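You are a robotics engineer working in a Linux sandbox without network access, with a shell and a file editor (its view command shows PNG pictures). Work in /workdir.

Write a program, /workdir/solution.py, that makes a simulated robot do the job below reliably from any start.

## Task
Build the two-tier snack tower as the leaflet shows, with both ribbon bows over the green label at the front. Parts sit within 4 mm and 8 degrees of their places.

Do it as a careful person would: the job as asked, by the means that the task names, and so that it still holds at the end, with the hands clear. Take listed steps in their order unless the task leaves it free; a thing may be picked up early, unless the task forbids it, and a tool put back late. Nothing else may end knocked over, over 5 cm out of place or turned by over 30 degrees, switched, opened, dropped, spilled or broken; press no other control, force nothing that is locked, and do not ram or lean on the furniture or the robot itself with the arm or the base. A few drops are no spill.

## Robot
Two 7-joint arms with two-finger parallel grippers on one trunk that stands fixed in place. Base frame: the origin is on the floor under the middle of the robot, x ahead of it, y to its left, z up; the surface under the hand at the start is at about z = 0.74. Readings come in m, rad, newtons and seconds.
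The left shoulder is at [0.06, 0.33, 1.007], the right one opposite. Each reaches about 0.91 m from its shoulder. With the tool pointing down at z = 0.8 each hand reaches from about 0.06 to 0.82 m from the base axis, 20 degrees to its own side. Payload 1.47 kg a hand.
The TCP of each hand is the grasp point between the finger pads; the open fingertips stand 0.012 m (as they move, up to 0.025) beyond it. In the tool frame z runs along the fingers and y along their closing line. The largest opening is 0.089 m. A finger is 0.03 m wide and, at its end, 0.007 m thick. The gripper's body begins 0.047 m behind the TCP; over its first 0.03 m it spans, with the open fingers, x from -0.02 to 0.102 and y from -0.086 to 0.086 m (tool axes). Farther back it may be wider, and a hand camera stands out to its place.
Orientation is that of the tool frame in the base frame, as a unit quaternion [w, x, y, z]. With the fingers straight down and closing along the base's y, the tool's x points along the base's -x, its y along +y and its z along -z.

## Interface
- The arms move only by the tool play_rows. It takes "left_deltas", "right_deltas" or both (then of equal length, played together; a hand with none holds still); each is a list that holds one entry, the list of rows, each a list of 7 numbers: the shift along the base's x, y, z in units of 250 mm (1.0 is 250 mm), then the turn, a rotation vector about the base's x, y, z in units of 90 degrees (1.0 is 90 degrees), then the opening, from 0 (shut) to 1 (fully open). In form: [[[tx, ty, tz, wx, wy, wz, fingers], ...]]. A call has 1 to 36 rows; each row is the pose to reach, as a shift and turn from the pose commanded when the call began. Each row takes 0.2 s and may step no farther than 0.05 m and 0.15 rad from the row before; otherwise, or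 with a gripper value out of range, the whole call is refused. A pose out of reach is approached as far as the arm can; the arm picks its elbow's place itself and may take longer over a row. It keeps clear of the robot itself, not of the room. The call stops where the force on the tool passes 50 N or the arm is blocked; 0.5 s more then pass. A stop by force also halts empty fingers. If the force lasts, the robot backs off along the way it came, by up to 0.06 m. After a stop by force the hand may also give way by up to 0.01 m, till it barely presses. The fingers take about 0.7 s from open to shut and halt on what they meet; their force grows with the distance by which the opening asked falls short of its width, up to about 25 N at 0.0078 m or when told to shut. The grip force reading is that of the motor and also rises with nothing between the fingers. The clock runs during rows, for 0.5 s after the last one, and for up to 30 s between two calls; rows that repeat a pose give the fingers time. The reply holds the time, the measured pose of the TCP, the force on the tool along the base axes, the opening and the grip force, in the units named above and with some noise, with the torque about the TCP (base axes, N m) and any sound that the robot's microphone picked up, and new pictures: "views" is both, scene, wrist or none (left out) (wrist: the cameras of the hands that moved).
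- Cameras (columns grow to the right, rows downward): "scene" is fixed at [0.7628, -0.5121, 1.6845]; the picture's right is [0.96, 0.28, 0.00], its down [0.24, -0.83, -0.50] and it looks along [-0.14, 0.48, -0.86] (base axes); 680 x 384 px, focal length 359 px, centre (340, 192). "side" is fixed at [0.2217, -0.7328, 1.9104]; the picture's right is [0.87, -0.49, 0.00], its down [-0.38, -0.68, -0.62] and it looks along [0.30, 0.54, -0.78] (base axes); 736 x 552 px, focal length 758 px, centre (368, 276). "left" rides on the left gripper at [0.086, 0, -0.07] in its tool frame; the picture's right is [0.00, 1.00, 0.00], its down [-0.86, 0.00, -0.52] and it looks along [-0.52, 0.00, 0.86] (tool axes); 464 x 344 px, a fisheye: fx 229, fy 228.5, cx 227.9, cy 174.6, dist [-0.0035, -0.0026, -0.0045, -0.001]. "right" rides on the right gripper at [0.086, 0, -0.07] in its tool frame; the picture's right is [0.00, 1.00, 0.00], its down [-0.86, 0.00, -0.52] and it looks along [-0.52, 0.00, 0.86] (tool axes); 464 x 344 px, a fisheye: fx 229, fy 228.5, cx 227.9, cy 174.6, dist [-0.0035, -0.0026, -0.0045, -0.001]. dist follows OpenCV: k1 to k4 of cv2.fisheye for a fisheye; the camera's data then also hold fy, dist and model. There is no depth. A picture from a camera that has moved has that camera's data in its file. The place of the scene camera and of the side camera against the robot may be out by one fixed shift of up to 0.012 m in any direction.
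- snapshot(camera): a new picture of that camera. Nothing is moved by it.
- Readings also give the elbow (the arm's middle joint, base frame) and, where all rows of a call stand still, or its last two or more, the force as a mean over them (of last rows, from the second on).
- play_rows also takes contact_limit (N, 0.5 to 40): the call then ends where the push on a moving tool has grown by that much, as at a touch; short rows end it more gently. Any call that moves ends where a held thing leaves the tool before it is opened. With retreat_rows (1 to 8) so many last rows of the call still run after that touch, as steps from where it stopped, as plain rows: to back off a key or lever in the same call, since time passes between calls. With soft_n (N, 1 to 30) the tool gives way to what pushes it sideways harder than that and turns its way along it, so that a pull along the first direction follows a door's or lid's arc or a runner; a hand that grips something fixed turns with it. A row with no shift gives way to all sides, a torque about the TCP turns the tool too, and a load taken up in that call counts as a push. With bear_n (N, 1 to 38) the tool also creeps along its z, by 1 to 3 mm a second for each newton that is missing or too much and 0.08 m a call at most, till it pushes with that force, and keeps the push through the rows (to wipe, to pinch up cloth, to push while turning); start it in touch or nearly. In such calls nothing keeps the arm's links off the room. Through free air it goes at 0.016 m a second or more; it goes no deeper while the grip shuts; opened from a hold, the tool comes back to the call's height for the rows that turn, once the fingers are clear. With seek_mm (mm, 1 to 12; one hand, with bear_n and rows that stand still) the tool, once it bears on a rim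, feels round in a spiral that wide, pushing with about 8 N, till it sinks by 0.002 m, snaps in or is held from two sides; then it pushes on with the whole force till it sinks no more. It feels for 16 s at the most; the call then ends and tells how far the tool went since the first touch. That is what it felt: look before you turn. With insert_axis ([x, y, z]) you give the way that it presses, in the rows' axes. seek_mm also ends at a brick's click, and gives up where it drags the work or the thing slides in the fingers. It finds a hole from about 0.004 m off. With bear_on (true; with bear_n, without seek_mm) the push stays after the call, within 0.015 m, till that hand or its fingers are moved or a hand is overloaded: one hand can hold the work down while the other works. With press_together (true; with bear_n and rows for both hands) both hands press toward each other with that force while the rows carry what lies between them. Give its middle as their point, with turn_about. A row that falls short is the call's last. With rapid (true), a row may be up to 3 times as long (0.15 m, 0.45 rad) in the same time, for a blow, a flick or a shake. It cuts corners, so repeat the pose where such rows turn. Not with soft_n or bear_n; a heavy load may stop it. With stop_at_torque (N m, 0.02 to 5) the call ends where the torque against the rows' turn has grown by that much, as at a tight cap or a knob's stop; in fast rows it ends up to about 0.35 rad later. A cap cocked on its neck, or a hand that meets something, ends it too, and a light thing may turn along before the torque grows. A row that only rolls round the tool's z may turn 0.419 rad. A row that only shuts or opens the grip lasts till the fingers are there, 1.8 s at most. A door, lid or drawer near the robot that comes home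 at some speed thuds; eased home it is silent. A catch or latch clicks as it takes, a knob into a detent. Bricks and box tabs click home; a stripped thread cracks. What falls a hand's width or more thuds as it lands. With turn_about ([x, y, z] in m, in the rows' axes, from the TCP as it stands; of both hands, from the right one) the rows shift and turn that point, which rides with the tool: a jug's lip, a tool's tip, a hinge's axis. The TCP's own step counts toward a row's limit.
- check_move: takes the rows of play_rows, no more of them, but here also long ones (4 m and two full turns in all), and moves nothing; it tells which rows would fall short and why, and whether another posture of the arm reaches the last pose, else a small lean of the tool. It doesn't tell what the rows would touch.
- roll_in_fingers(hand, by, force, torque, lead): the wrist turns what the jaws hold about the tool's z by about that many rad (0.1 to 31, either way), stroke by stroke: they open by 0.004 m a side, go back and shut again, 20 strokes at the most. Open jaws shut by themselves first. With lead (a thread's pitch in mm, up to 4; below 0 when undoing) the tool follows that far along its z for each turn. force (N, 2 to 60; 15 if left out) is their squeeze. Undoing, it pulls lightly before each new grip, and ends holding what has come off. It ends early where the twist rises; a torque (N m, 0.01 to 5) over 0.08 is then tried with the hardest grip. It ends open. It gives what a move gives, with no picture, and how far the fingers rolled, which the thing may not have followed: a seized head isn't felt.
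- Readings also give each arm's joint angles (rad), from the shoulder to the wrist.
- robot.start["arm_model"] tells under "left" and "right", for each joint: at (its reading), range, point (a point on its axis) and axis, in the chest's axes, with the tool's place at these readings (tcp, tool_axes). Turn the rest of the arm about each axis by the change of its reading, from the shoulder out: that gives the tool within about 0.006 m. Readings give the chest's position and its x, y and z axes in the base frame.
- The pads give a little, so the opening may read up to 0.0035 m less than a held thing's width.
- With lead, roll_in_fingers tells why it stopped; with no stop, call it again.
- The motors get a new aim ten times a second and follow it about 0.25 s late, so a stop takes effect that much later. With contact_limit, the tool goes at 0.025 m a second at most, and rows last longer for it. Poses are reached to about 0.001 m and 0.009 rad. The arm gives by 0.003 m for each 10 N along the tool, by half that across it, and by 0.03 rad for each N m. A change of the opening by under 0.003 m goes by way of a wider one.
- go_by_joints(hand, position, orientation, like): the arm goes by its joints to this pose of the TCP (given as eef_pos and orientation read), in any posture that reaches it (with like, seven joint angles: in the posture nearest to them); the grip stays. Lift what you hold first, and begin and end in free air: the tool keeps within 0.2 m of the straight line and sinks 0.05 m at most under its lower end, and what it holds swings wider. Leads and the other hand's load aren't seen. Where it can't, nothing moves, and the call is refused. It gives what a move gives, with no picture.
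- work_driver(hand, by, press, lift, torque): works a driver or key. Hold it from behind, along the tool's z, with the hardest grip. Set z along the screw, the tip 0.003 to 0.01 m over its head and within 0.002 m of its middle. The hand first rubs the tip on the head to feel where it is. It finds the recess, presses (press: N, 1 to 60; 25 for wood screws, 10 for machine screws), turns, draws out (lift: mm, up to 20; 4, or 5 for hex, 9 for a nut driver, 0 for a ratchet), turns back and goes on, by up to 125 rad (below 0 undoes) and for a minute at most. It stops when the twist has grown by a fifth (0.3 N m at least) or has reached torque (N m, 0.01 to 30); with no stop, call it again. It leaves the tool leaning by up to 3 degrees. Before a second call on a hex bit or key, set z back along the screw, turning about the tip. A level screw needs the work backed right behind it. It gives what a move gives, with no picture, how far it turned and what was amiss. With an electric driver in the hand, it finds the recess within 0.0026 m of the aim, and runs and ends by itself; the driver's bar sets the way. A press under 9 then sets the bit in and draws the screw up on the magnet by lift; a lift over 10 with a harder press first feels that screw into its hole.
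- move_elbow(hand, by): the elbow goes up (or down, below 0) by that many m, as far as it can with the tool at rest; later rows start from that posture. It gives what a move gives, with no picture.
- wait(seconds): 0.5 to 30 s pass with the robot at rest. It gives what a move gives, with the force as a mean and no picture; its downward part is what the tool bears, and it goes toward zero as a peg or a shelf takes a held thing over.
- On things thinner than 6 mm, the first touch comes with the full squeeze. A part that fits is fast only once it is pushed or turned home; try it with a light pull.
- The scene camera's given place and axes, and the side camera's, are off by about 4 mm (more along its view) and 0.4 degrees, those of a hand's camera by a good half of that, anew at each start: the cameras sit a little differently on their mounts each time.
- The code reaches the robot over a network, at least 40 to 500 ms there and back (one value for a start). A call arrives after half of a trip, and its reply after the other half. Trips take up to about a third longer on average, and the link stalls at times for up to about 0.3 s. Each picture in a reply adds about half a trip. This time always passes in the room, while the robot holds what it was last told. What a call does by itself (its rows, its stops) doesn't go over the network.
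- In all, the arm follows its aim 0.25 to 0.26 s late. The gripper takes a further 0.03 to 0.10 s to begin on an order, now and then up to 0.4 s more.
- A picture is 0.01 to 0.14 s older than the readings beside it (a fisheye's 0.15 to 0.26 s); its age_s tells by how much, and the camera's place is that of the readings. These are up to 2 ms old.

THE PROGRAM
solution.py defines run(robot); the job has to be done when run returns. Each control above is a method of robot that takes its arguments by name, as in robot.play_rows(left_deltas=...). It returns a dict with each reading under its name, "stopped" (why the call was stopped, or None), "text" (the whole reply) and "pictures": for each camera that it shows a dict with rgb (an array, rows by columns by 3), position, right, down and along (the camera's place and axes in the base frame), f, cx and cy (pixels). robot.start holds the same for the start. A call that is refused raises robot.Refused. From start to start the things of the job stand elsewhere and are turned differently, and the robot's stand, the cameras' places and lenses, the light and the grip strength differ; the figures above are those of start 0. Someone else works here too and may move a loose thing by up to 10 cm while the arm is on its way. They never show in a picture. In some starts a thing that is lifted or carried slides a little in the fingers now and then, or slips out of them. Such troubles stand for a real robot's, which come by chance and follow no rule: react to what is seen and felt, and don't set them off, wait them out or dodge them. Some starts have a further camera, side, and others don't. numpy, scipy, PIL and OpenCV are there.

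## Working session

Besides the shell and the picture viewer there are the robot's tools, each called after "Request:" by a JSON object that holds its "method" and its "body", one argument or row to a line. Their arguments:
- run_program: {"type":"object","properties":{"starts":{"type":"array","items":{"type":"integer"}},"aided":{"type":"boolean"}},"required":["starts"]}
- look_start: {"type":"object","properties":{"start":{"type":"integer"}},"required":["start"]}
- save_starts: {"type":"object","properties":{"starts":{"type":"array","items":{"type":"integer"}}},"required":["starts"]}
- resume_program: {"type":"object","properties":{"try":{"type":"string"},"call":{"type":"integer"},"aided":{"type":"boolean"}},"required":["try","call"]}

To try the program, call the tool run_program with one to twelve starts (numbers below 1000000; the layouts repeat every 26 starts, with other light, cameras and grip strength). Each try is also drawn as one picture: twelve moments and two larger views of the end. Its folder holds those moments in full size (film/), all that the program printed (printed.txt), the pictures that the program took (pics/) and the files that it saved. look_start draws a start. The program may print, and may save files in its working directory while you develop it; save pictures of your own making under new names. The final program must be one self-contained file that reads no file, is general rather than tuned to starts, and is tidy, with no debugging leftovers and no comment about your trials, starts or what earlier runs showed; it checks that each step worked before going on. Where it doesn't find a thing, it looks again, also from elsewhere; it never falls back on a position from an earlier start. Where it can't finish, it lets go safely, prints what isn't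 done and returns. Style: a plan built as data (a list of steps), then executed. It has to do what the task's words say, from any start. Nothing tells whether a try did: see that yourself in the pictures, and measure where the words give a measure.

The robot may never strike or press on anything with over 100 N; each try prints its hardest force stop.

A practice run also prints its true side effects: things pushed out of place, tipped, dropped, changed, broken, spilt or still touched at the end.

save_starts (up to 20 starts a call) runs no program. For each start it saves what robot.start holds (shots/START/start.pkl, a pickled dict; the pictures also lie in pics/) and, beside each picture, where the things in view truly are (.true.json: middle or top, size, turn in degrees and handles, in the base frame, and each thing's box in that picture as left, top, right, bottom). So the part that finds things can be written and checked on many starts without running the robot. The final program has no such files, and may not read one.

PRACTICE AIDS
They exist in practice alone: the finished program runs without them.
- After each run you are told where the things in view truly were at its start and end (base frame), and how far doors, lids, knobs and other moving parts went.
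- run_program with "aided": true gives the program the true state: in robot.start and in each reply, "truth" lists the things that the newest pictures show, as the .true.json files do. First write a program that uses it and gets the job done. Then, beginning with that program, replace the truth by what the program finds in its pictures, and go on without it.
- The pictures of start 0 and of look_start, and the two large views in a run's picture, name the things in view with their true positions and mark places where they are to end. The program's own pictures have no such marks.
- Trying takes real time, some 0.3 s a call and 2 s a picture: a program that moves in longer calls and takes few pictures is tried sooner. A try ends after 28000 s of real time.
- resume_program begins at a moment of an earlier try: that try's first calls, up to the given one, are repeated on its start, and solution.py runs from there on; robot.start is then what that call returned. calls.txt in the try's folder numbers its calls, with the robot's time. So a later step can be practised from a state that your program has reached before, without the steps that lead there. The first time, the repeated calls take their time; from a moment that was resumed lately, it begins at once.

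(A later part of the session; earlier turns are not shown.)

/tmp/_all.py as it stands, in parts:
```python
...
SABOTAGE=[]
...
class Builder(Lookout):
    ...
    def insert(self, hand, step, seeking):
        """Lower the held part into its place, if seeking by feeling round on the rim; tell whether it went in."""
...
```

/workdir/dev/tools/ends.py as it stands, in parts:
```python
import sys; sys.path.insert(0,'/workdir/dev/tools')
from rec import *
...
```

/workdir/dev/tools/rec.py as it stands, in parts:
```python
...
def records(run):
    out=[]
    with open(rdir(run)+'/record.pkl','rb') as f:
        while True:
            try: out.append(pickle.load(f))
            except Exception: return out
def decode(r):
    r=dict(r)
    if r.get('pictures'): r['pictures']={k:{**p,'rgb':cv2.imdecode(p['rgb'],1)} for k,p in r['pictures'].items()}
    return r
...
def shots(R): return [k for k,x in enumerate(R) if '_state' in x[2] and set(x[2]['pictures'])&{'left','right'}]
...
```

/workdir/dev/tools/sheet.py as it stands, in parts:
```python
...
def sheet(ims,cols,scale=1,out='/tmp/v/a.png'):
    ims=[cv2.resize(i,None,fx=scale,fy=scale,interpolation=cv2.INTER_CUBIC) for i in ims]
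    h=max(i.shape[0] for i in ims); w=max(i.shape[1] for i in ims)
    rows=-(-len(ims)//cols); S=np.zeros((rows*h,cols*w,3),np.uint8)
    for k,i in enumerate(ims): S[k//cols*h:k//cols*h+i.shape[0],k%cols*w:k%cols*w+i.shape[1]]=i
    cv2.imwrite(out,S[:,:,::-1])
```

View /tmp/v/a.png

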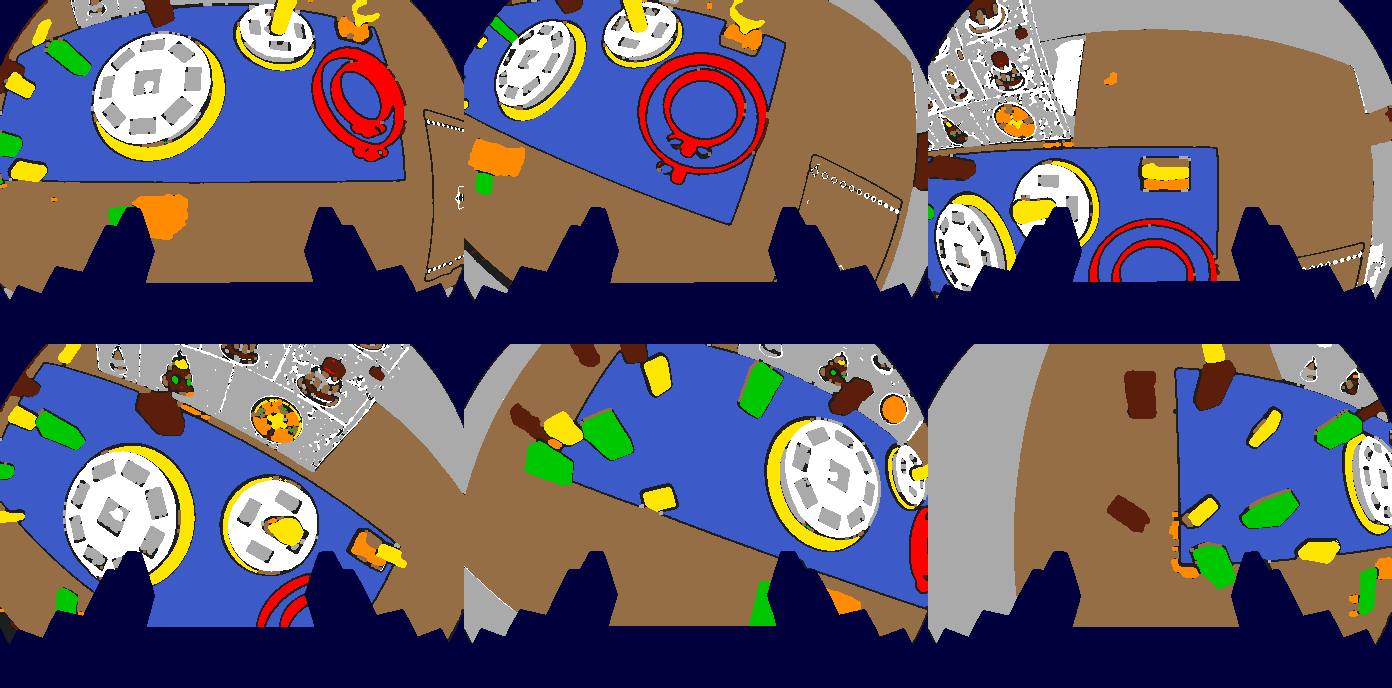

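Request:
{"method": "run_program", "body": {
  "starts": [40,52,53,54,59,64,69,72,73,75],
  "aided": true
}}

```text
start 40: the program ran to its end; ended at 1315 s after 706 calls; force stops 0; side effects: none; picture: runs/021_start40/film.png
truly, at the start (base frame, m): tower base middle [0.595, 0.04, 0.765], turned -90.0 degrees; pandan wafer pack middle [0.66, 0.193, 0.795], turned 70.0 degrees; chocolate wafer pack middle [0.685, 0.512, 0.786], turned -93.0 degrees; pandan wafer pack middle [0.524, 0.354, 0.795], turned 128.0 degrees; chocolate wafer pack middle [0.519, 0.522, 0.786], turned 55.0 degrees; pandan wafer pack middle [0.463, 0.428, 0.795], turned 22.0 degrees; chocolate wafer pack middle [0.701, 0.412, 0.795], turned -66.0 degrees; pandan wafer pack middle [0.375, 0.076, 0.751], turned 100.0 degrees; chocolate wafer pack middle [0.743, 0.042, 0.795], turned 115.0 degrees; toffee bar middle [0.522, 0.44, 0.784], turned -49.0 degrees; toffee bar middle [0.471, 0.261, 0.784], turned 123.0 degrees; toffee bar middle [0.823, 0.389, 0.748], turned 92.0 degrees; toffee bar middle [0.643, 0.339, 0.784], turned 149.0 degrees; card column middle [0.416, 0.006, 0.787], turned -95.0 degrees; upper tier middle [0.69, -0.15, 0.799], turned -90.0 degrees; large ribbon hoop middle [0.581, -0.29, 0.762], turned -90.0 degrees
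truly, at the end (base frame, m): tower base middle [0.591, 0.039, 0.765], turned -89.0 degrees; pandan wafer pack middle [0.658, 0.041, 0.809], turned 91.0 degrees; chocolate wafer pack middle [0.637, 0.087, 0.809], turned 136.0 degrees; pandan wafer pack middle [0.525, 0.038, 0.809], turned 91.0 degrees; chocolate wafer pack middle [0.639, -0.007, 0.809], turned 46.0 degrees; pandan wafer pack middle [0.592, -0.027, 0.809], turned -179.0 degrees; chocolate wafer pack middle [0.547, -0.008, 0.809], turned -44.0 degrees; pandan wafer pack middle [0.591, 0.105, 0.809], turned -180.0 degrees; chocolate wafer pack middle [0.543, 0.085, 0.809], turned -134.0 degrees; toffee bar middle [0.737, 0.085, 0.757], turned -74.0 degrees; toffee bar middle [0.593, 0.004, 0.9], turned -179.0 degrees; toffee bar middle [0.591, 0.076, 0.9], turned 1.0 degrees; toffee bar middle [0.628, 0.041, 0.9], turned 90.0 degrees; card column middle [0.591, 0.04, 0.81], turned -179.0 degrees; upper tier middle [0.592, 0.04, 0.897], turned 91.0 degrees; large ribbon hoop middle [0.582, 0.04, 0.794], turned -89.0 degrees
Trouble, put a green pack at the right of the base: the green pack slipped out of the fingers.
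Trouble, put a brown pack at the front right of the base: the brown pack slipped out of the fingers.
Trouble, put a toffee bar at the back of the upper tier: the toffee bar slipped out of the fingers.
Not done: put a toffee bar at the front of the upper tier.
Not done: lower the small hoop round the bars.
Not done: put the crescent in the post.
Not done: check the whole tower.

start 52: the program ran to its end; ended at 2122 s after 1033 calls; force stops 0; side effects: none; picture: runs/021_start52/film.png
truly, at the start (base frame, m): tower base middle [0.564, 0.008, 0.765], turned -90.0 degrees; pandan wafer pack middle [0.772, 0.279, 0.795], turned -174.0 degrees; chocolate wafer pack middle [0.459, 0.226, 0.795], turned -43.0 degrees; pandan wafer pack middle [0.539, 0.165, 0.795], turned -174.0 degrees; chocolate wafer pack middle [0.729, 0.337, 0.795], turned -132.0 degrees; pandan wafer pack middle [0.75, -0.05, 0.795], turned -63.0 degrees; chocolate wafer pack middle [0.601, 0.326, 0.795], turned 176.0 degrees; pandan wafer pack middle [0.488, 0.314, 0.795], turned 128.0 degrees; chocolate wafer pack middle [0.844, 0.248, 0.786], turned 34.0 degrees; toffee bar middle [0.571, 0.268, 0.784], turned 11.0 degrees; toffee bar middle [0.411, 0.42, 0.775], turned -76.0 degrees; toffee bar middle [0.334, 0.076, 0.775], turned 148.0 degrees; toffee bar middle [0.665, 0.161, 0.784], turned 156.0 degrees; card column middle [0.504, -0.159, 0.796], turned 47.0 degrees; upper tier middle [0.69, -0.2, 0.799], turned -90.0 degrees; large ribbon hoop middle [0.58, -0.34, 0.762], turned -90.0 degrees
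truly, at the end (base frame, m): tower base middle [0.564, 0.004, 0.765], turned -91.0 degrees; pandan wafer pack middle [0.566, 0.07, 0.809], turned 179.0 degrees; chocolate wafer pack middle [0.609, -0.044, 0.809], turned -137.0 degrees; pandan wafer pack middle [0.629, 0.003, 0.809], turned 89.0 degrees; chocolate wafer pack middle [0.61, 0.048, 0.81], turned -46.0 degrees; pandan wafer pack middle [0.501, 0.006, 0.81], turned -91.0 degrees; chocolate wafer pack middle [0.518, 0.052, 0.809], turned 44.0 degrees; pandan wafer pack middle [0.563, -0.061, 0.809], turned -1.0 degrees; chocolate wafer pack middle [0.516, -0.042, 0.809], turned -47.0 degrees; toffee bar middle [0.571, 0.268, 0.784], turned 11.0 degrees; toffee bar middle [0.411, 0.42, 0.775], turned -76.0 degrees; toffee bar middle [0.334, 0.076, 0.775], turned 148.0 degrees; toffee bar middle [0.665, 0.161, 0.784], turned 156.0 degrees; card column middle [0.564, 0.004, 0.81], turned -92.0 degrees; upper tier middle [0.69, -0.2, 0.799], turned -90.0 degrees; large ribbon hoop middle [0.557, -0.01, 0.836], turned -92.0 degrees
Trouble, put a brown pack at the back right of the base: the brown pack slipped out of the fingers.
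Trouble, put a brown pack at the front left of the base: the brown pack is not where it was.
Trouble, lower the large hoop round the packs: the large hoop slipped out of the fingers.
Trouble, lower the large hoop round the packs: no grip on the large hoop was found.
Trouble, lower the large hoop round the packs: no grip on the large hoop was found.
Trouble, lower the large hoop round the packs: no grip on the large hoop was found.
Trouble, lower the large hoop round the packs: no grip on the large hoop was found.
Trouble, lower the large hoop round the packs: no grip on the large hoop was found.
Trouble, lower the large hoop round the packs: no grip on the large hoop was found.
Trouble, lower the large hoop round the packs: no grip on the large hoop was found.
Trouble, lower the large hoop round the packs: no grip on the large hoop was found.
Trouble, lower the large hoop round the packs: no grip on the large hoop was found.
Trouble, lower the large hoop round the packs: no grip on the large hoop was found.
Trouble, lower the large hoop round the packs: no grip on the large hoop was found.
Trouble, lower the large hoop round the packs: no grip on the large hoop was found.
Trouble, lower the large hoop round the packs: no grip on the large hoop was found.
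Not done: lower the large hoop round the packs.
Not done: set the upper tier on the column.
Not done: put a toffee bar at the back of the upper tier.
Not done: put a toffee bar at the right of the upper tier.
Not done: put a toffee bar at the left of the upper tier.
Not done: put a toffee bar at the front of the upper tier.
Not done: lower the small hoop round the bars.
Not done: put the crescent in the post.
Not done: check the whole tower.

start 53: the program ran to its end; ended at 1922 s after 981 calls; force stops 0; side effects: none; picture: runs/021_start53/film.png
truly, at the start (base frame, m): tower base middle [0.663, 0.056, 0.765], turned 178.0 degrees; pandan wafer pack middle [0.8, 0.368, 0.786], turned 56.0 degrees; chocolate wafer pack middle [0.681, 0.351, 0.795], turned 39.0 degrees; pandan wafer pack middle [0.482, 0.516, 0.786], turned -61.0 degrees; chocolate wafer pack middle [0.576, 0.414, 0.795], turned -31.0 degrees; pandan wafer pack middle [0.457, 0.411, 0.795], turned 116.0 degrees; chocolate wafer pack middle [0.617, 0.2, 0.795], turned 15.0 degrees; pandan wafer pack middle [0.739, 0.359, 0.795], turned 27.0 degrees; chocolate wafer pack middle [0.719, 0.502, 0.786], turned -38.0 degrees; toffee bar middle [0.467, 0.359, 0.784], turned -130.0 degrees; toffee bar middle [0.505, 0.42, 0.784], turned -55.0 degrees; toffee bar middle [0.503, 0.117, 0.784], turned 22.0 degrees; toffee bar middle [0.478, 0.048, 0.784], turned -57.0 degrees; card column middle [0.498, -0.122, 0.796], turned 28.0 degrees; upper tier middle [0.69, -0.15, 0.799], turned -90.0 degrees; large ribbon hoop middle [0.581, -0.29, 0.762], turned -90.0 degrees
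truly, at the end (base frame, m): tower base middle [0.627, 0.033, 0.765], turned -90.0 degrees; pandan wafer pack middle [0.561, 0.033, 0.809], turned -91.0 degrees; chocolate wafer pack middle [0.58, 0.079, 0.809], turned -136.0 degrees; pandan wafer pack middle [0.627, -0.033, 0.809], turned 180.0 degrees; chocolate wafer pack middle [0.58, -0.014, 0.809], turned 136.0 degrees; pandan wafer pack middle [0.627, 0.1, 0.809], turned 0.0 degrees; chocolate wafer pack middle [0.672, -0.014, 0.809], turned -135.0 degrees; pandan wafer pack middle [0.693, 0.033, 0.809], turned -90.0 degrees; chocolate wafer pack middle [0.674, 0.079, 0.809], turned 135.0 degrees; toffee bar middle [0.467, 0.359, 0.784], turned -130.0 degrees; toffee bar middle [0.505, 0.42, 0.784], turned -55.0 degrees; toffee bar middle [0.503, 0.117, 0.784], turned 22.0 degrees; toffee bar middle [0.478, 0.048, 0.784], turned -57.0 degrees; card column middle [0.627, 0.034, 0.81], turned 0.0 degrees; upper tier middle [0.518, -0.092, 0.788], turned -21.0 degrees; large ribbon hoop middle [0.62, 0.036, 0.794], turned -89.0 degrees
Trouble, stand the column in the base's middle: the card column slipped out of the fingers.
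Trouble, set the upper tier on the column: the upper tier slipped out of the fingers.
Trouble, set the upper tier on the column: no grip on the upper tier was found.
Trouble, set the upper tier on the column: no grip on the upper tier was found.
Trouble, set the upper tier on the column: no grip on the upper tier was found.
Trouble, set the upper tier on the column: no grip on the upper tier was found.
Trouble, set the upper tier on the column: no grip on the upper tier was found.
Trouble, set the upper tier on the column: no grip on the upper tier was found.
Trouble, set the upper tier on the column: no grip on the upper tier was found.
Trouble, set the upper tier on the column: no grip on the upper tier was found.
Trouble, set the upper tier on the column: no grip on the upper tier was found.
Trouble, set the upper tier on the column: no grip on the upper tier was found.
Trouble, set the upper tier on the column: no grip on the upper tier was found.
Trouble, set the upper tier on the column: no grip on the upper tier was found.
Trouble, set the upper tier on the column: no grip on the upper tier was found.
Not done: set the upper tier on the column.
Not done: put a toffee bar at the back of the upper tier.
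Not done: put a toffee bar at the right of the upper tier.
Not done: put a toffee bar at the left of the upper tier.
Not done: put a toffee bar at the front of the upper tier.
Not done: lower the small hoop round the bars.
Not done: put the crescent in the post.
Not done: check the whole tower.

start 54: the program ran to its end; ended at 1711 s after 920 calls; force stops 0; side effects: none; picture: runs/021_start54/film.png
truly, at the start (base frame, m): tower base middle [0.595, -0.16, 0.765], turned -90.0 degrees; pandan wafer pack middle [0.77, 0.096, 0.795], turned 133.0 degrees; chocolate wafer pack middle [0.597, 0.111, 0.795], turned -95.0 degrees; pandan wafer pack middle [0.569, 0.012, 0.795], turned 64.0 degrees; chocolate wafer pack middle [0.746, 0.198, 0.795], turned -50.0 degrees; pandan wafer pack middle [0.691, 0.322, 0.786], turned 18.0 degrees; chocolate wafer pack middle [0.63, 0.316, 0.786], turned -108.0 degrees; pandan wafer pack middle [0.388, -0.01, 0.759], turned -11.0 degrees; chocolate wafer pack middle [0.634, 0.217, 0.795], turned 110.0 degrees; toffee bar middle [0.491, 0.217, 0.784], turned -98.0 degrees; toffee bar middle [0.76, 0.316, 0.775], turned 53.0 degrees; toffee bar middle [0.748, -0.139, 0.784], turned -23.0 degrees; toffee bar middle [0.773, 0.151, 0.784], turned 4.0 degrees; card column middle [0.469, -0.335, 0.796], turned 88.0 degrees; upper tier middle [0.69, -0.35, 0.799], turned -90.0 degrees; large ribbon hoop middle [0.581, -0.49, 0.762], turned -90.0 degrees
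truly, at the end (base frame, m): tower base middle [0.595, -0.16, 0.765], turned -90.0 degrees; pandan wafer pack middle [0.595, -0.226, 0.809], turned 0.0 degrees; chocolate wafer pack middle [0.641, -0.206, 0.809], turned 45.0 degrees; pandan wafer pack middle [0.661, -0.16, 0.809], turned -90.0 degrees; chocolate wafer pack middle [0.548, -0.206, 0.809], turned -45.0 degrees; pandan wafer pack middle [0.595, -0.094, 0.809], turned 180.0 degrees; chocolate wafer pack middle [0.55, -0.115, 0.809], turned -135.0 degrees; pandan wafer pack middle [0.529, -0.16, 0.809], turned 90.0 degrees; chocolate wafer pack middle [0.642, -0.113, 0.809], turned -45.0 degrees; toffee bar middle [0.491, 0.217, 0.784], turned -98.0 degrees; toffee bar middle [0.76, 0.316, 0.775], turned 53.0 degrees; toffee bar middle [0.748, -0.139, 0.784], turned -23.0 degrees; toffee bar middle [0.773, 0.151, 0.784], turned 4.0 degrees; card column middle [0.595, -0.159, 0.81], turned 90.0 degrees; upper tier middle [0.69, -0.35, 0.799], turned -90.0 degrees; large ribbon hoop middle [0.576, -0.171, 0.833], turned -85.0 degrees
Trouble, put a green pack at the back of the base: the green pack slipped out of the fingers.
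Trouble, lower the large hoop round the packs: the large hoop slipped out of the fingers.
Trouble, lower the large hoop round the packs: no grip on the large hoop was found.
Trouble, lower the large hoop round the packs: no grip on the large hoop was found.
Trouble, lower the large hoop round the packs: no grip on the large hoop was found.
Trouble, lower the large hoop round the packs: no grip on the large hoop was found.
Trouble, lower the large hoop round the packs: no grip on the large hoop was found.
Trouble, lower the large hoop round the packs: no grip on the large hoop was found.
Trouble, lower the large hoop round the packs: no grip on the large hoop was found.
Trouble, lower the large hoop round the packs: no grip on the large hoop was found.
Trouble, lower the large hoop round the packs: no grip on the large hoop was found.
Trouble, lower the large hoop round the packs: no grip on the large hoop was found.
Trouble, lower the large hoop round the packs: no grip on the large hoop was found.
Trouble, lower the large hoop round the packs: no grip on the large hoop was found.
Trouble, lower the large hoop round the packs: no grip on the large hoop was found.
Not done: lower the large hoop round the packs.
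Not done: set the upper tier on the column.
Not done: put a toffee bar at the back of the upper tier.
Not done: put a toffee bar at the right of the upper tier.
Not done: put a toffee bar at the left of the upper tier.
Not done: put a toffee bar at the front of the upper tier.
Not done: lower the small hoop round the bars.
Not done: put the crescent in the post.
Not done: check the whole tower.

start 59: the program ran to its end; ended at 2081 s after 1159 calls; force stops 0; side effects: none; picture: runs/021_start59/film.png
truly, at the start (base frame, m): tower base middle [0.595, -0.01, 0.765], turned -90.0 degrees; pandan wafer pack middle [0.733, 0.098, 0.795], turned -90.0 degrees; chocolate wafer pack middle [0.584, 0.306, 0.795], turned 180.0 degrees; pandan wafer pack middle [0.75, 0.483, 0.786], turned 116.0 degrees; chocolate wafer pack middle [0.649, 0.234, 0.795], turned 131.0 degrees; pandan wafer pack middle [0.601, 0.181, 0.795], turned -12.0 degrees; chocolate wafer pack middle [0.655, 0.464, 0.786], turned -155.0 degrees; pandan wafer pack middle [0.505, 0.205, 0.795], turned 130.0 degrees; chocolate wafer pack middle [0.833, 0.355, 0.751], turned -87.0 degrees; toffee bar middle [0.505, 0.312, 0.784], turned 49.0 degrees; toffee bar middle [0.474, 0.382, 0.784], turned -156.0 degrees; toffee bar middle [0.648, 0.348, 0.784], turned -55.0 degrees; toffee bar middle [0.606, 0.248, 0.784], turned 96.0 degrees; card column middle [0.503, -0.177, 0.796], turned -168.0 degrees; upper tier middle [0.69, -0.2, 0.799], turned -90.0 degrees; large ribbon hoop middle [0.58, -0.34, 0.762], turned -90.0 degrees
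truly, at the end (base frame, m): tower base middle [0.572, -0.019, 0.765], turned -95.0 degrees; pandan wafer pack middle [0.507, -0.014, 0.809], turned -95.0 degrees; chocolate wafer pack middle [0.614, -0.07, 0.809], turned 40.0 degrees; pandan wafer pack middle [0.577, 0.047, 0.809], turned -5.0 degrees; chocolate wafer pack middle [0.521, -0.062, 0.809], turned 130.0 degrees; pandan wafer pack middle [0.566, -0.085, 0.809], turned 175.0 degrees; chocolate wafer pack middle [0.623, 0.023, 0.809], turned 130.0 degrees; pandan wafer pack middle [0.638, -0.025, 0.809], turned 85.0 degrees; chocolate wafer pack middle [0.529, 0.031, 0.809], turned -140.0 degrees; toffee bar middle [0.607, -0.021, 0.9], turned 85.0 degrees; toffee bar middle [0.568, -0.05, 0.901], turned -5.0 degrees; toffee bar middle [0.574, 0.018, 0.9], turned -5.0 degrees; toffee bar middle [0.535, -0.015, 0.9], turned 85.0 degrees; card column middle [0.572, -0.019, 0.81], turned 175.0 degrees; upper tier middle [0.571, -0.018, 0.897], turned -95.0 degrees; large ribbon hoop middle [0.564, -0.019, 0.794], turned -94.0 degrees
Trouble, lower the small hoop round the bars: the small hoop slipped out of the fingers.
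Trouble, lower the small hoop round the bars: no grip on the small hoop was found.
Trouble, lower the small hoop round the bars: no grip on the small hoop was found.
Trouble, lower the small hoop round the bars: no grip on the small hoop was found.
Trouble, lower the small hoop round the bars: no grip on the small hoop was found.
Trouble, lower the small hoop round the bars: no grip on the small hoop was found.
Trouble, lower the small hoop round the bars: no grip on the small hoop was found.
Trouble, lower the small hoop round the bars: no grip on the small hoop was found.
Trouble, lower the small hoop round the bars: no grip on the small hoop was found.
Trouble, lower the small hoop round the bars: no grip on the small hoop was found.
Trouble, lower the small hoop round the bars: no grip on the small hoop was found.
Trouble, lower the small hoop round the bars: no grip on the small hoop was found.
Trouble, lower the small hoop round the bars: no grip on the small hoop was found.
Trouble, lower the small hoop round the bars: no grip on the small hoop was found.
Not done: lower the small hoop round the bars.
Not done: put the crescent in the post.
Not done: check the whole tower.

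start 64: the program ran to its end; ended at 2154 s after 1041 calls; force stops 0; side effects: none; picture: runs/021_start64/film.png
truly, at the start (base frame, m): tower base middle [0.636, 0.036, 0.765], turned 179.0 degrees; pandan wafer pack middle [0.597, 0.215, 0.795], turned -137.0 degrees; chocolate wafer pack middle [0.5, 0.424, 0.795], turned -43.0 degrees; pandan wafer pack middle [0.836, 0.289, 0.786], turned 22.0 degrees; chocolate wafer pack middle [0.679, 0.209, 0.795], turned -97.0 degrees; pandan wafer pack middle [0.679, 0.555, 0.786], turned 122.0 degrees; chocolate wafer pack middle [0.738, 0.509, 0.786], turned -67.0 degrees; pandan wafer pack middle [0.596, 0.368, 0.795], turned 98.0 degrees; chocolate wafer pack middle [0.745, 0.21, 0.795], turned 83.0 degrees; toffee bar middle [0.454, 0.274, 0.784], turned -166.0 degrees; toffee bar middle [0.61, 0.504, 0.775], turned -83.0 degrees; toffee bar middle [0.469, 0.34, 0.784], turned -45.0 degrees; toffee bar middle [0.645, 0.453, 0.784], turned -83.0 degrees; card column middle [0.477, 0.018, 0.796], turned 56.0 degrees; upper tier middle [0.685, -0.154, 0.799], turned -90.0 degrees; large ribbon hoop middle [0.575, -0.294, 0.762], turned -90.0 degrees
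truly, at the end (base frame, m): tower base middle [0.637, 0.035, 0.765], turned -90.0 degrees; pandan wafer pack middle [0.637, -0.03, 0.809], turned -180.0 degrees; chocolate wafer pack middle [0.684, 0.082, 0.809], turned 135.0 degrees; pandan wafer pack middle [0.571, 0.036, 0.809], turned 90.0 degrees; chocolate wafer pack middle [0.685, -0.011, 0.809], turned -135.0 degrees; pandan wafer pack middle [0.638, 0.101, 0.809], turned -180.0 degrees; chocolate wafer pack middle [0.591, 0.082, 0.809], turned -135.0 degrees; pandan wafer pack middle [0.703, 0.036, 0.809], turned 89.0 degrees; chocolate wafer pack middle [0.591, -0.012, 0.809], turned 135.0 degrees; toffee bar middle [0.454, 0.274, 0.784], turned -166.0 degrees; toffee bar middle [0.61, 0.504, 0.775], turned -83.0 degrees; toffee bar middle [0.469, 0.34, 0.784], turned -45.0 degrees; toffee bar middle [0.645, 0.453, 0.784], turned -83.0 degrees; card column middle [0.638, 0.035, 0.81], turned 180.0 degrees; upper tier middle [0.52, -0.157, 0.787], turned 10.0 degrees; large ribbon hoop middle [0.629, 0.037, 0.794], turned -91.0 degrees
Trouble, put a brown pack at the back right of the base: the brown pack slipped out of the fingers.
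Trouble, set the upper tier on the column: the upper tier slipped out of the fingers.
Trouble, set the upper tier on the column: no grip on the upper tier was found.
Trouble, set the upper tier on the column: no grip on the upper tier was found.
Trouble, set the upper tier on the column: no grip on the upper tier was found.
Trouble, set the upper tier on the column: no grip on the upper tier was found.
Trouble, set the upper tier on the column: no grip on the upper tier was found.
Trouble, set the upper tier on the column: no grip on the upper tier was found.
Trouble, set the upper tier on the column: no grip on the upper tier was found.
Trouble, set the upper tier on the column: no grip on the upper tier was found.
Trouble, set the upper tier on the column: no grip on the upper tier was found.
Trouble, set the upper tier on the column: no grip on the upper tier was found.
Trouble, set the upper tier on the column: no grip on the upper tier was found.
Trouble, set the upper tier on the column: no grip on the upper tier was found.
Trouble, set the upper tier on the column: no grip on the upper tier was found.
Not done: set the upper tier on the column.
Not done: put a toffee bar at the back of the upper tier.
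Not done: put a toffee bar at the right of the upper tier.
Not done: put a toffee bar at the left of the upper tier.
Not done: put a toffee bar at the front of the upper tier.
Not done: lower the small hoop round the bars.
Not done: put the crescent in the post.
Not done: check the whole tower.

start 69: the program ran to its end; ended at 1693 s after 989 calls; force stops 0; side effects: none; picture: runs/021_start69/film.png
truly, at the start (base frame, m): tower base middle [0.645, 0.04, 0.765], turned -90.0 degrees; pandan wafer pack middle [0.558, 0.411, 0.795], turned 123.0 degrees; chocolate wafer pack middle [0.649, 0.318, 0.795], turned -69.0 degrees; pandan wafer pack middle [0.447, 0.093, 0.751], turned -94.0 degrees; chocolate wafer pack middle [0.613, 0.41, 0.795], turned 85.0 degrees; pandan wafer pack middle [0.872, 0.344, 0.786], turned -19.0 degrees; chocolate wafer pack middle [0.788, 0.524, 0.786], turned -137.0 degrees; pandan wafer pack middle [0.548, 0.234, 0.795], turned -42.0 degrees; chocolate wafer pack middle [0.702, 0.395, 0.795], turned -176.0 degrees; toffee bar middle [0.74, 0.177, 0.784], turned 147.0 degrees; toffee bar middle [0.644, 0.506, 0.775], turned 145.0 degrees; toffee bar middle [0.773, 0.233, 0.784], turned 42.0 degrees; toffee bar middle [0.701, 0.519, 0.775], turned 132.0 degrees; card column middle [0.542, -0.117, 0.796], turned 171.0 degrees; upper tier middle [0.74, -0.15, 0.799], turned -90.0 degrees; large ribbon hoop middle [0.631, -0.29, 0.762], turned -90.0 degrees
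truly, at the end (base frame, m): tower base middle [0.645, 0.04, 0.765], turned -90.0 degrees; pandan wafer pack middle [0.645, -0.026, 0.809], turned -180.0 degrees; chocolate wafer pack middle [0.691, 0.087, 0.809], turned 135.0 degrees; pandan wafer pack middle [0.579, 0.04, 0.809], turned -90.0 degrees; chocolate wafer pack middle [0.599, -0.007, 0.809], turned -45.0 degrees; pandan wafer pack middle [0.644, 0.107, 0.809], turned 0.0 degrees; chocolate wafer pack middle [0.598, 0.087, 0.809], turned -135.0 degrees; pandan wafer pack middle [0.711, 0.041, 0.809], turned 90.0 degrees; chocolate wafer pack middle [0.692, -0.006, 0.809], turned -135.0 degrees; toffee bar middle [0.74, 0.177, 0.784], turned 147.0 degrees; toffee bar middle [0.644, 0.506, 0.775], turned 145.0 degrees; toffee bar middle [0.773, 0.233, 0.784], turned 42.0 degrees; toffee bar middle [0.701, 0.519, 0.775], turned 132.0 degrees; card column middle [0.646, 0.04, 0.81], turned 180.0 degrees; upper tier middle [0.74, -0.15, 0.799], turned -90.0 degrees; large ribbon hoop middle [0.646, -0.01, 0.829], turned -86.0 degrees
Trouble, put a green pack at the right of the base: the green pack slipped out of the fingers.
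Trouble, put a brown pack at the front right of the base: the brown pack slipped out of the fingers.
Trouble, put a brown pack at the front left of the base: the brown pack slipped out of the fingers.
Trouble, lower the large hoop round the packs: the large hoop slipped out of the fingers.
Trouble, lower the large hoop round the packs: no grip on the large hoop was found.
Trouble, lower the large hoop round the packs: no grip on the large hoop was found.
Trouble, lower the large hoop round the packs: no grip on the large hoop was found.
Trouble, lower the large hoop round the packs: no grip on the large hoop was found.
Trouble, lower the large hoop round the packs: no grip on the large hoop was found.
Trouble, lower the large hoop round the packs: no grip on the large hoop was found.
Trouble, lower the large hoop round the packs: no grip on the large hoop was found.
Trouble, lower the large hoop round the packs: no grip on the large hoop was found.
Trouble, lower the large hoop round the packs: no grip on the large hoop was found.
Trouble, lower the large hoop round the packs: no grip on the large hoop was found.
Trouble, lower the large hoop round the packs: no grip on the large hoop was found.
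Trouble, lower the large hoop round the packs: no grip on the large hoop was found.
Trouble, lower the large hoop round the packs: no grip on the large hoop was found.
Not done: lower the large hoop round the packs.
Not done: set the upper tier on the column.
Not done: put a toffee bar at the back of the upper tier.
Not done: put a toffee bar at the right of the upper tier.
Not done: put a toffee bar at the left of the upper tier.
Not done: put a toffee bar at the front of the upper tier.
Not done: lower the small hoop round the bars.
Not done: put the crescent in the post.
Not done: check the whole tower.

start 72: the program ran to its end; ended at 1845 s after 1060 calls; force stops 0; side effects: none; picture: runs/021_start72/film.png
truly, at the start (base frame, m): tower base middle [0.595, -0.06, 0.765], turned -90.0 degrees; pandan wafer pack middle [0.506, 0.437, 0.786], turned 15.0 degrees; chocolate wafer pack middle [0.532, 0.158, 0.795], turned 121.0 degrees; pandan wafer pack middle [0.706, 0.292, 0.795], turned -57.0 degrees; chocolate wafer pack middle [0.799, 0.216, 0.786], turned 1.0 degrees; pandan wafer pack middle [0.765, 0.276, 0.795], turned -74.0 degrees; chocolate wafer pack middle [0.798, 0.409, 0.786], turned -15.0 degrees; pandan wafer pack middle [0.653, 0.351, 0.795], turned -55.0 degrees; chocolate wafer pack middle [0.642, 0.417, 0.786], turned -83.0 degrees; toffee bar middle [0.562, 0.206, 0.784], turned 24.0 degrees; toffee bar middle [0.491, 0.325, 0.784], turned 89.0 degrees; toffee bar middle [0.41, -0.105, 0.748], turned -92.0 degrees; toffee bar middle [0.515, 0.215, 0.784], turned -135.0 degrees; card column middle [0.38, -0.186, 0.76], turned 1.0 degrees; upper tier middle [0.69, -0.25, 0.799], turned -90.0 degrees; large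 ribbon hoop middle [0.581, -0.39, 0.762], turned -90.0 degrees
truly, at the end (base frame, m): tower base middle [0.595, -0.06, 0.765], turned -90.0 degrees; pandan wafer pack middle [0.595, -0.126, 0.809], turned -180.0 degrees; chocolate wafer pack middle [0.642, -0.106, 0.809], turned -135.0 degrees; pandan wafer pack middle [0.529, -0.06, 0.809], turned 90.0 degrees; chocolate wafer pack middle [0.547, -0.013, 0.809], turned 45.0 degrees; pandan wafer pack middle [0.661, -0.059, 0.809], turned -89.0 degrees; chocolate wafer pack middle [0.643, -0.013, 0.809], turned -45.0 degrees; pandan wafer pack middle [0.596, 0.006, 0.809], turned -180.0 degrees; chocolate wafer pack middle [0.548, -0.107, 0.809], turned 134.0 degrees; toffee bar middle [0.562, 0.206, 0.784], turned 24.0 degrees; toffee bar middle [0.491, 0.325, 0.784], turned 89.0 degrees; toffee bar middle [0.41, -0.102, 0.748], turned -88.0 degrees; toffee bar middle [0.515, 0.215, 0.784], turned -135.0 degrees; card column middle [0.596, -0.059, 0.81], turned -90.0 degrees; upper tier middle [0.68, -0.288, 0.787], turned 107.0 degrees; large ribbon hoop middle [0.585, -0.057, 0.794], turned -89.0 degrees
Trouble, stand the column in the base's middle: the left arm did not get to the card column.
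Trouble, stand the column in the base's middle: the card column slipped out of the fingers.
Trouble, put a brown pack at the back left of the base: the brown pack slipped out of the fingers.
Trouble, put a brown pack at the back left of the base: the brown pack slipped out of the fingers.
Trouble, put a brown pack at the front left of the base: the brown pack is not where it was.
Trouble, set the upper tier on the column: the upper tier slipped out of the fingers.
Trouble, set the upper tier on the column: no grip on the upper tier was found.
Trouble, set the upper tier on the column: no grip on the upper tier was found.
Trouble, set the upper tier on the column: no grip on the upper tier was found.
Trouble, set the upper tier on the column: no grip on the upper tier was found.
Trouble, set the upper tier on the column: no grip on the upper tier was found.
Trouble, set the upper tier on the column: no grip on the upper tier was found.
Trouble, set the upper tier on the column: no grip on the upper tier was found.
Trouble, set the upper tier on the column: no grip on the upper tier was found.
Trouble, set the upper tier on the column: no grip on the upper tier was found.
Trouble, set the upper tier on the column: no grip on the upper tier was found.
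Trouble, set the upper tier on the column: no grip on the upper tier was found.
Trouble, set the upper tier on the column: no grip on the upper tier was found.
Trouble, set the upper tier on the column: no grip on the upper tier was found.
Not done: set the upper tier on the column.
Not done: put a toffee bar at the back of the upper tier.
Not done: put a toffee bar at the right of the upper tier.
Not done: put a toffee bar at the left of the upper tier.
Not done: put a toffee bar at the front of the upper tier.
Not done: lower the small hoop round the bars.
Not done: put the crescent in the post.
Not done: check the whole tower.

start 73: the program ran to its end; ended at 1952 s after 956 calls; force stops 0; side effects: none; picture: runs/021_start73/film.png
truly, at the start (base frame, m): tower base middle [0.595, 0.04, 0.765], turned -90.0 degrees; pandan wafer pack middle [0.461, 0.374, 0.795], turned -131.0 degrees; chocolate wafer pack middle [0.733, 0.079, 0.795], turned 114.0 degrees; pandan wafer pack middle [0.74, 0.293, 0.795], turned 115.0 degrees; chocolate wafer pack middle [0.491, 0.215, 0.795], turned 76.0 degrees; pandan wafer pack middle [0.562, 0.33, 0.795], turned 57.0 degrees; chocolate wafer pack middle [0.785, 0.522, 0.786], turned -124.0 degrees; pandan wafer pack middle [0.389, 0.106, 0.759], turned 169.0 degrees; chocolate wafer pack middle [0.503, 0.312, 0.795], turned -78.0 degrees; toffee bar middle [0.821, 0.353, 0.775], turned 51.0 degrees; toffee bar middle [0.703, 0.526, 0.748], turned 1.0 degrees; toffee bar middle [0.65, 0.314, 0.784], turned 74.0 degrees; toffee bar middle [0.668, 0.443, 0.784], turned 90.0 degrees; card column middle [0.752, -0.008, 0.796], turned 81.0 degrees; upper tier middle [0.69, -0.15, 0.799], turned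 -90.0 degrees; large ribbon hoop middle [0.58, -0.29, 0.762], turned -90.0 degrees
truly, at the end (base frame, m): tower base middle [0.586, 0.037, 0.765], turned -90.0 degrees; pandan wafer pack middle [0.586, 0.103, 0.809], turned -180.0 degrees; chocolate wafer pack middle [0.54, 0.084, 0.809], turned -135.0 degrees; pandan wafer pack middle [0.586, -0.029, 0.809], turned 0.0 degrees; chocolate wafer pack middle [0.634, -0.009, 0.809], turned 45.0 degrees; pandan wafer pack middle [0.653, 0.037, 0.809], turned -90.0 degrees; chocolate wafer pack middle [0.54, -0.009, 0.809], turned -45.0 degrees; pandan wafer pack middle [0.521, 0.038, 0.809], turned 90.0 degrees; chocolate wafer pack middle [0.634, 0.083, 0.809], turned -45.0 degrees; toffee bar middle [0.821, 0.353, 0.775], turned 51.0 degrees; toffee bar middle [0.703, 0.526, 0.748], turned 1.0 degrees; toffee bar middle [0.65, 0.314, 0.784], turned 74.0 degrees; toffee bar middle [0.668, 0.443, 0.784], turned 90.0 degrees; card column middle [0.586, 0.037, 0.81], turned 90.0 degrees; upper tier middle [0.659, -0.185, 0.787], turned 110.0 degrees; large ribbon hoop middle [0.576, 0.038, 0.794], turned -91.0 degrees
Trouble, set the upper tier on the column: the upper tier slipped out of the fingers.
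Trouble, set the upper tier on the column: no grip on the upper tier was found.
Trouble, set the upper tier on the column: no grip on the upper tier was found.
Trouble, set the upper tier on the column: no grip on the upper tier was found.
Trouble, set the upper tier on the column: no grip on the upper tier was found.
Trouble, set the upper tier on the column: no grip on the upper tier was found.
Trouble, set the upper tier on the column: no grip on the upper tier was found.
Trouble, set the upper tier on the column: no grip on the upper tier was found.
Trouble, set the upper tier on the column: no grip on the upper tier was found.
Trouble, set the upper tier on the column: no grip on the upper tier was found.
Trouble, set the upper tier on the column: no grip on the upper tier was found.
Trouble, set the upper tier on the column: no grip on the upper tier was found.
Trouble, set the upper tier on the column: no grip on the upper tier was found.
Trouble, set the upper tier on the column: no grip on the upper tier was found.
Not done: set the upper tier on the column.
Not done: put a toffee bar at the back of the upper tier.
Not done: put a toffee bar at the right of the upper tier.
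Not done: put a toffee bar at the left of the upper tier.
Not done: put a toffee bar at the front of the upper tier.
Not done: lower the small hoop round the bars.
Not done: put the crescent in the post.
Not done: check the whole tower.

start 75: the program ran to its end; ended at 1781 s after 490 calls; force stops 0; side effects: none; picture: runs/021_start75/film.png
truly, at the start (base frame, m): tower base middle [0.565, 0.001, 0.765], turned -83.0 degrees; pandan wafer pack middle [0.819, 0.37, 0.795], turned -102.0 degrees; chocolate wafer pack middle [0.854, 0.251, 0.786], turned -84.0 degrees; pandan wafer pack middle [0.511, 0.274, 0.795], turned -80.0 degrees; chocolate wafer pack middle [0.737, 0.122, 0.795], turned -72.0 degrees; pandan wafer pack middle [0.941, 0.31, 0.786], turned -82.0 degrees; chocolate wafer pack middle [0.544, 0.178, 0.795], turned 97.0 degrees; pandan wafer pack middle [0.686, 0.437, 0.786], turned 22.0 degrees; chocolate wafer pack middle [0.65, 0.273, 0.795], turned -92.0 degrees; toffee bar middle [0.473, 0.449, 0.775], turned 168.0 degrees; toffee bar middle [0.568, 0.309, 0.784], turned 55.0 degrees; toffee bar middle [0.615, 0.365, 0.784], turned -25.0 degrees; toffee bar middle [0.649, 0.151, 0.784], turned 3.0 degrees; card column middle [0.626, -0.202, 0.796], turned -25.0 degrees; upper tier middle [0.74, -0.2, 0.799], turned -90.0 degrees; large ribbon hoop middle [0.631, -0.34, 0.762], turned -90.0 degrees
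truly, at the end (base frame, m): tower base middle [0.585, 0.012, 0.765], turned -90.0 degrees; pandan wafer pack middle [0.586, 0.078, 0.809], turned 0.0 degrees; chocolate wafer pack middle [0.378, -0.05, 0.786], turned -50.0 degrees; pandan wafer pack middle [0.652, 0.012, 0.809], turned -90.0 degrees; chocolate wafer pack middle [0.565, -0.022, 0.827], turned 154.0 degrees; pandan wafer pack middle [0.518, 0.012, 0.809], turned 90.0 degrees; chocolate wafer pack middle [0.633, -0.034, 0.809], turned -135.0 degrees; pandan wafer pack middle [0.585, -0.053, 0.809], turned -1.0 degrees; chocolate wafer pack middle [0.632, 0.058, 0.809], turned 135.0 degrees; toffee bar middle [0.473, 0.449, 0.775], turned 168.0 degrees; toffee bar middle [0.568, 0.309, 0.784], turned 55.0 degrees; toffee bar middle [0.615, 0.365, 0.784], turned -25.0 degrees; toffee bar middle [0.649, 0.151, 0.784], turned 3.0 degrees; card column middle [0.585, 0.013, 0.81], turned -180.0 degrees; upper tier middle [0.74, -0.2, 0.799], turned -90.0 degrees; large ribbon hoop middle [0.631, -0.34, 0.762], turned -90.0 degrees
Trouble, stand the column in the base's middle: the card column slipped out of the fingers.
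Trouble, put a brown pack at the front right of the base: the brown pack slipped out of the fingers.
Not done: put a brown pack at the front right of the base.
Not done: put a brown pack at the front left of the base.
Not done: lower the large hoop round the packs.
Not done: set the upper tier on the column.
Not done: put a toffee bar at the back of the upper tier.
Not done: put a toffee bar at the right of the upper tier.
Not done: put a toffee bar at the left of the upper tier.
Not done: put a toffee bar at the front of the upper tier.
Not done: lower the small hoop round the bars.
Not done: put the crescent in the post.
Not done: check the whole tower.
```

```bash
cd /workdir
for s in 40 52 53 54 59 64 69 72 73 75; do echo "== $s"; grep -E "DROP" runs/021_start$s/notes.txt | cut -c1-90 | tr '\n' ';'; echo; n=$(grep -n DROP runs/021_start$s/notes.txt | tail -1 | cut -d: -f1); tail -n +$n runs/021_start$s/notes.txt | grep -E "search|missing" | head -2 | cut -c1-110; grep TRUTH runs/021_start$s/notes.txt | cut -c1-200; done
```

```text
== 40
[87] DROP green pack 0.09 [0.6102 0.0663 0.9232];[371] DROP toffee bar 0.01 [0.6307 0.0548 0.9924];
[380] search toffee bar [0.7406 0.0698 0.757 ] 1051 0.85 0.73
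[496] search toffee bar [0.7401 0.0707 0.757 ] 3060 0.93 0.65
[706] TRUTH 16 [(('toffee bar', 0.74, 0.09), 90)]
== 52
[169] DROP brown pack 0.01 [ 0.6163 -0.0258  0.9157];[364] DROP large hoop 0.01 [ 0.5609 -0.0068  0.8818];
[374] missing ['large hoop']
[396] missing ['large hoop']
[1033] TRUTH 16 [(('chocolate wafer pack', 0.61, 0.05), 4), (('pandan wafer pack', 0.5, 0.01), 5), (('large ribbon hoop', 0.56, -0.01), 31)]
== 53
[68] DROP card column 0 [0.6269 0.0327 0.915 ];[297] DROP upper tier 0.025 [ 0.5757 -0.0276  0.9661];
[307] missing ['upper tier']
[330] missing ['upper tier']
[981] TRUTH 16 [(('card column', 0.63, 0.03), 180), (('upper tier', 0.52, -0.09), 126)]
== 54
[277] DROP large hoop 0.01 [ 0.5895 -0.1701  0.9393];
[287] missing ['large hoop']
[309] missing ['large hoop']
[920] TRUTH 16 [(('chocolate wafer pack', 0.55, -0.12), 3), (('large ribbon hoop', 0.58, -0.17), 32)]
== 59
[96] DROP green pack 0.05 [ 0.6126 -0.0244  0.9189];[476] DROP small hoop 0.025 [ 0.574  -0.039   1.0201];
[486] missing ['small hoop']
[508] missing ['small hoop']
[1159] TRUTH 16 [(('toffee bar', 0.57, -0.05), 8)]
== 64
[183] DROP brown pack 0 [ 0.684  -0.0115  0.9148];[355] DROP upper tier 0.01 [ 0.574  -0.0206  0.9671];
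[365] missing ['upper tier']
[388] missing ['upper tier']
[1041] TRUTH 16 [(('upper tier', 0.52, -0.16), 124)]
== 69
[94] DROP green pack 0.01 [ 0.6488 -0.0079  0.9151];[335] DROP large hoop 0.05 [ 0.6505 -0.0114  0.883 ];
[344] missing ['large hoop']
[366] missing ['large hoop']
[989] TRUTH 16 [(('large ribbon hoop', 0.65, -0.01), 50)]
== 72
[241] DROP brown pack 0.09 [0.7076 0.0507 0.9176];[419] DROP upper tier 0.09 [ 0.5985 -0.1472  0.9624];
[428] missing ['upper tier']
[450] missing ['upper tier']
[1060] TRUTH 16 [(('chocolate wafer pack', 0.55, -0.01), 180), (('chocolate wafer pack', 0.55, -0.11), 180), (('toffee bar', 0.41, -0.1), 90), (('upper tier', 0.68, -0.29), 124)]
== 73
[272] DROP upper tier 0.09 [ 0.5929 -0.0564  0.9577];
[282] missing ['upper tier']
[305] missing ['upper tier']
[956] TRUTH 16 [(('toffee bar', 0.7, 0.53), 90), (('upper tier', 0.66, -0.18), 124)]
== 75
[248] DROP brown pack 0.025 [ 0.5644 -0.0217  0.9164];
[257] search brown pack [ 0.5648 -0.0216  0.8272] 2195 0.54 0.86
[490] TRUTH 17 []
```

```bash
cd /workdir/dev; cat > /tmp/drops.py <<'E'
import sys; sys.path.insert(0,'/workdir/dev/tools')
from rec import *
ims=[]
for s,k in ((52,374),(54,287),(69,344),(59,486),(53,307),(73,282),(75,257),(40,380)):
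    R=records(f'021_start{s}'); S=[x for x in shots(R) if x<=k][-3:]
    for c in S[::2] if s not in (40,) else S[1:]:
        r=decode(R[c][2]); im=[p for n,p in r['pictures'].items() if n in('left','right')][0]['rgb'][0:290,52:412].copy()
        cv2.putText(im,f'{s}:{c}',(5,20),0,.6,(255,255,255),2); ims.append(im)
sheet(ims,4)
E
python3 /tmp/drops.py; sed -n '/DROP toffee/,$p' ../runs/021_start40/notes.txt | grep -v follow | cut -c1-150 | sed -n '1p;60,84p'; sed -n '/DROP brown/,$p' ../runs/021_start75/notes.txt | grep -v follow | cut -c1-150 | head -22
```

```text
[371] DROP toffee bar 0.01 [0.6307 0.0548 0.9924]
[512] STEP put a toffee bar at the front of the upper tier 915
[512] drag left toffee bar [0.7397 0.0718 0.757 ] slant 15 [0.   0.04 0.  ] 1.24
[517] short left [0.0004 0.     0.0096] stopped in row 8 (left hand): the force on the tool changed by as much as was asked; the c [-0.2 -0.1  0.3]
[517] touch True [0.37 0.01 1.56]
[518] bear   [-2.  -0.2  1.9]
[528] search toffee bar [0.7394 0.0731 0.757 ] 3089 0.94 0.65
[528] flip toffee bar [0.7394 0.0731 0.757 ] -15.3
[528] STEP put a toffee bar at the front of the upper tier 947
[528] drag left toffee bar [0.7394 0.0731 0.757 ] slant 15 [0.   0.04 0.  ] 1.13
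[533] short left [0.0001 0.0001 0.0097] stopped in row 7 (left hand): the force on the tool changed by as much as was asked; the c [-0.6 -1.1  1.1]
[533] touch True [0.15 0.11 1.66]
[534] bear   [-2.2 -0.8  4.2]
[544] search toffee bar [0.7391 0.0742 0.757 ] 3084 0.93 0.64
[544] STEP put a toffee bar at the front of the upper tier 979
[544] drag left toffee bar [0.7391 0.0742 0.757 ] slant 15 [0.   0.04 0.  ] 1.03
[549] short left [ 0.     -0.      0.0098] stopped in row 8 (left hand): the force on the tool changed by as much as was asked; the c [0.2 0.4 0. ]
[549] touch True [ 0.03 -0.01  1.76]
[550] bear   [-2.   0.1  3.2]
[560] search toffee bar [0.7388 0.0756 0.757 ] 3098 0.94 0.68
[560] STEP put a toffee bar at the front of the upper tier 1.01e+03
[560] drag left toffee bar [0.7388 0.0756 0.757 ] slant 15 [0.   0.04 0.  ] 0.924
[565] short left [-0.     -0.0001  0.0096] stopped in row 8 (left hand): the force on the tool changed by as much as was asked; the c [ 0.  -1.3  0.5]
[565] touch True [-0.   -0.06  1.56]
[566] bear   [-1.4 -0.8  3.8]
[576] search toffee bar [0.7384 0.077  0.757 ] 3096 0.93 0.66
[248] DROP brown pack 0.025 [ 0.5644 -0.0217  0.9164]
[249] SOUND heard: thud
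[250] short left [0.0259 0.0125 0.0024] the held thing left the tool [-0.4  0.  -1.1]
[250] Trouble, put a brown pack at the front right of the base: the brown pack slipped out of the fingers.
[257] search brown pack [ 0.5648 -0.0216  0.8272] 2195 0.54 0.86
[257] STEP put a brown pack at the front right of the base 549
[257] fetch left brown pack [0.8542 0.2503 0.786 ] slant 30 0.038 0.007 0.00819
[260] track brown pack [-4.29 -0.32  0.  ] 4.77 0.68 25
[264] gripped -0.0005 [-0.2   0.39  0.03] 0.251 [0.4 0.6 0.7]
[266] set down [0.3785 0.0881 0.74  ] [ 0. -0.  1.] 30
[270] measure brown pack [ 3.23 -0.07  5.6 ] 0.819 0.911 56
[272] short left [ 0.0001 -0.0002  0.0133] stopped in row 10 (left hand): the force on the tool changed by as much as was asked; the  [-0.2  0.7  0. ]
[272] down at [ 0.02  0.22 -3.21]
[276] track brown pack [0.22 0.15 0.  ] 0.113 1 19
[276] STEP put a brown pack at the front right of the base 645
[276] fetch right brown pack [0.3787 0.0883 0.786 ] slant 0 0.022 0.007 2.78e-05
[280] track brown pack [ 0.01 -0.44  0.  ] 0.511 0.899 69
[284] gripped -0.0005 [ 0.31 -0.31 -0.3 ] 0.163 [0.2 0.2 0.4]
[286] set down [ 0.3785 -0.0519  0.74  ] [0. 0. 1.] 0
[288] measure brown pack [0.7246 0.4661 1.0426] 0.64 0.941 51
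[290] short right [ 0.0003 -0.001   0.0149] stopped in row 8 (right hand): the force on the tool changed by as much as was asked; the  [-0.2  0.7  1.1
[290] down at [ 0.72 -1.31 -0.75]
```

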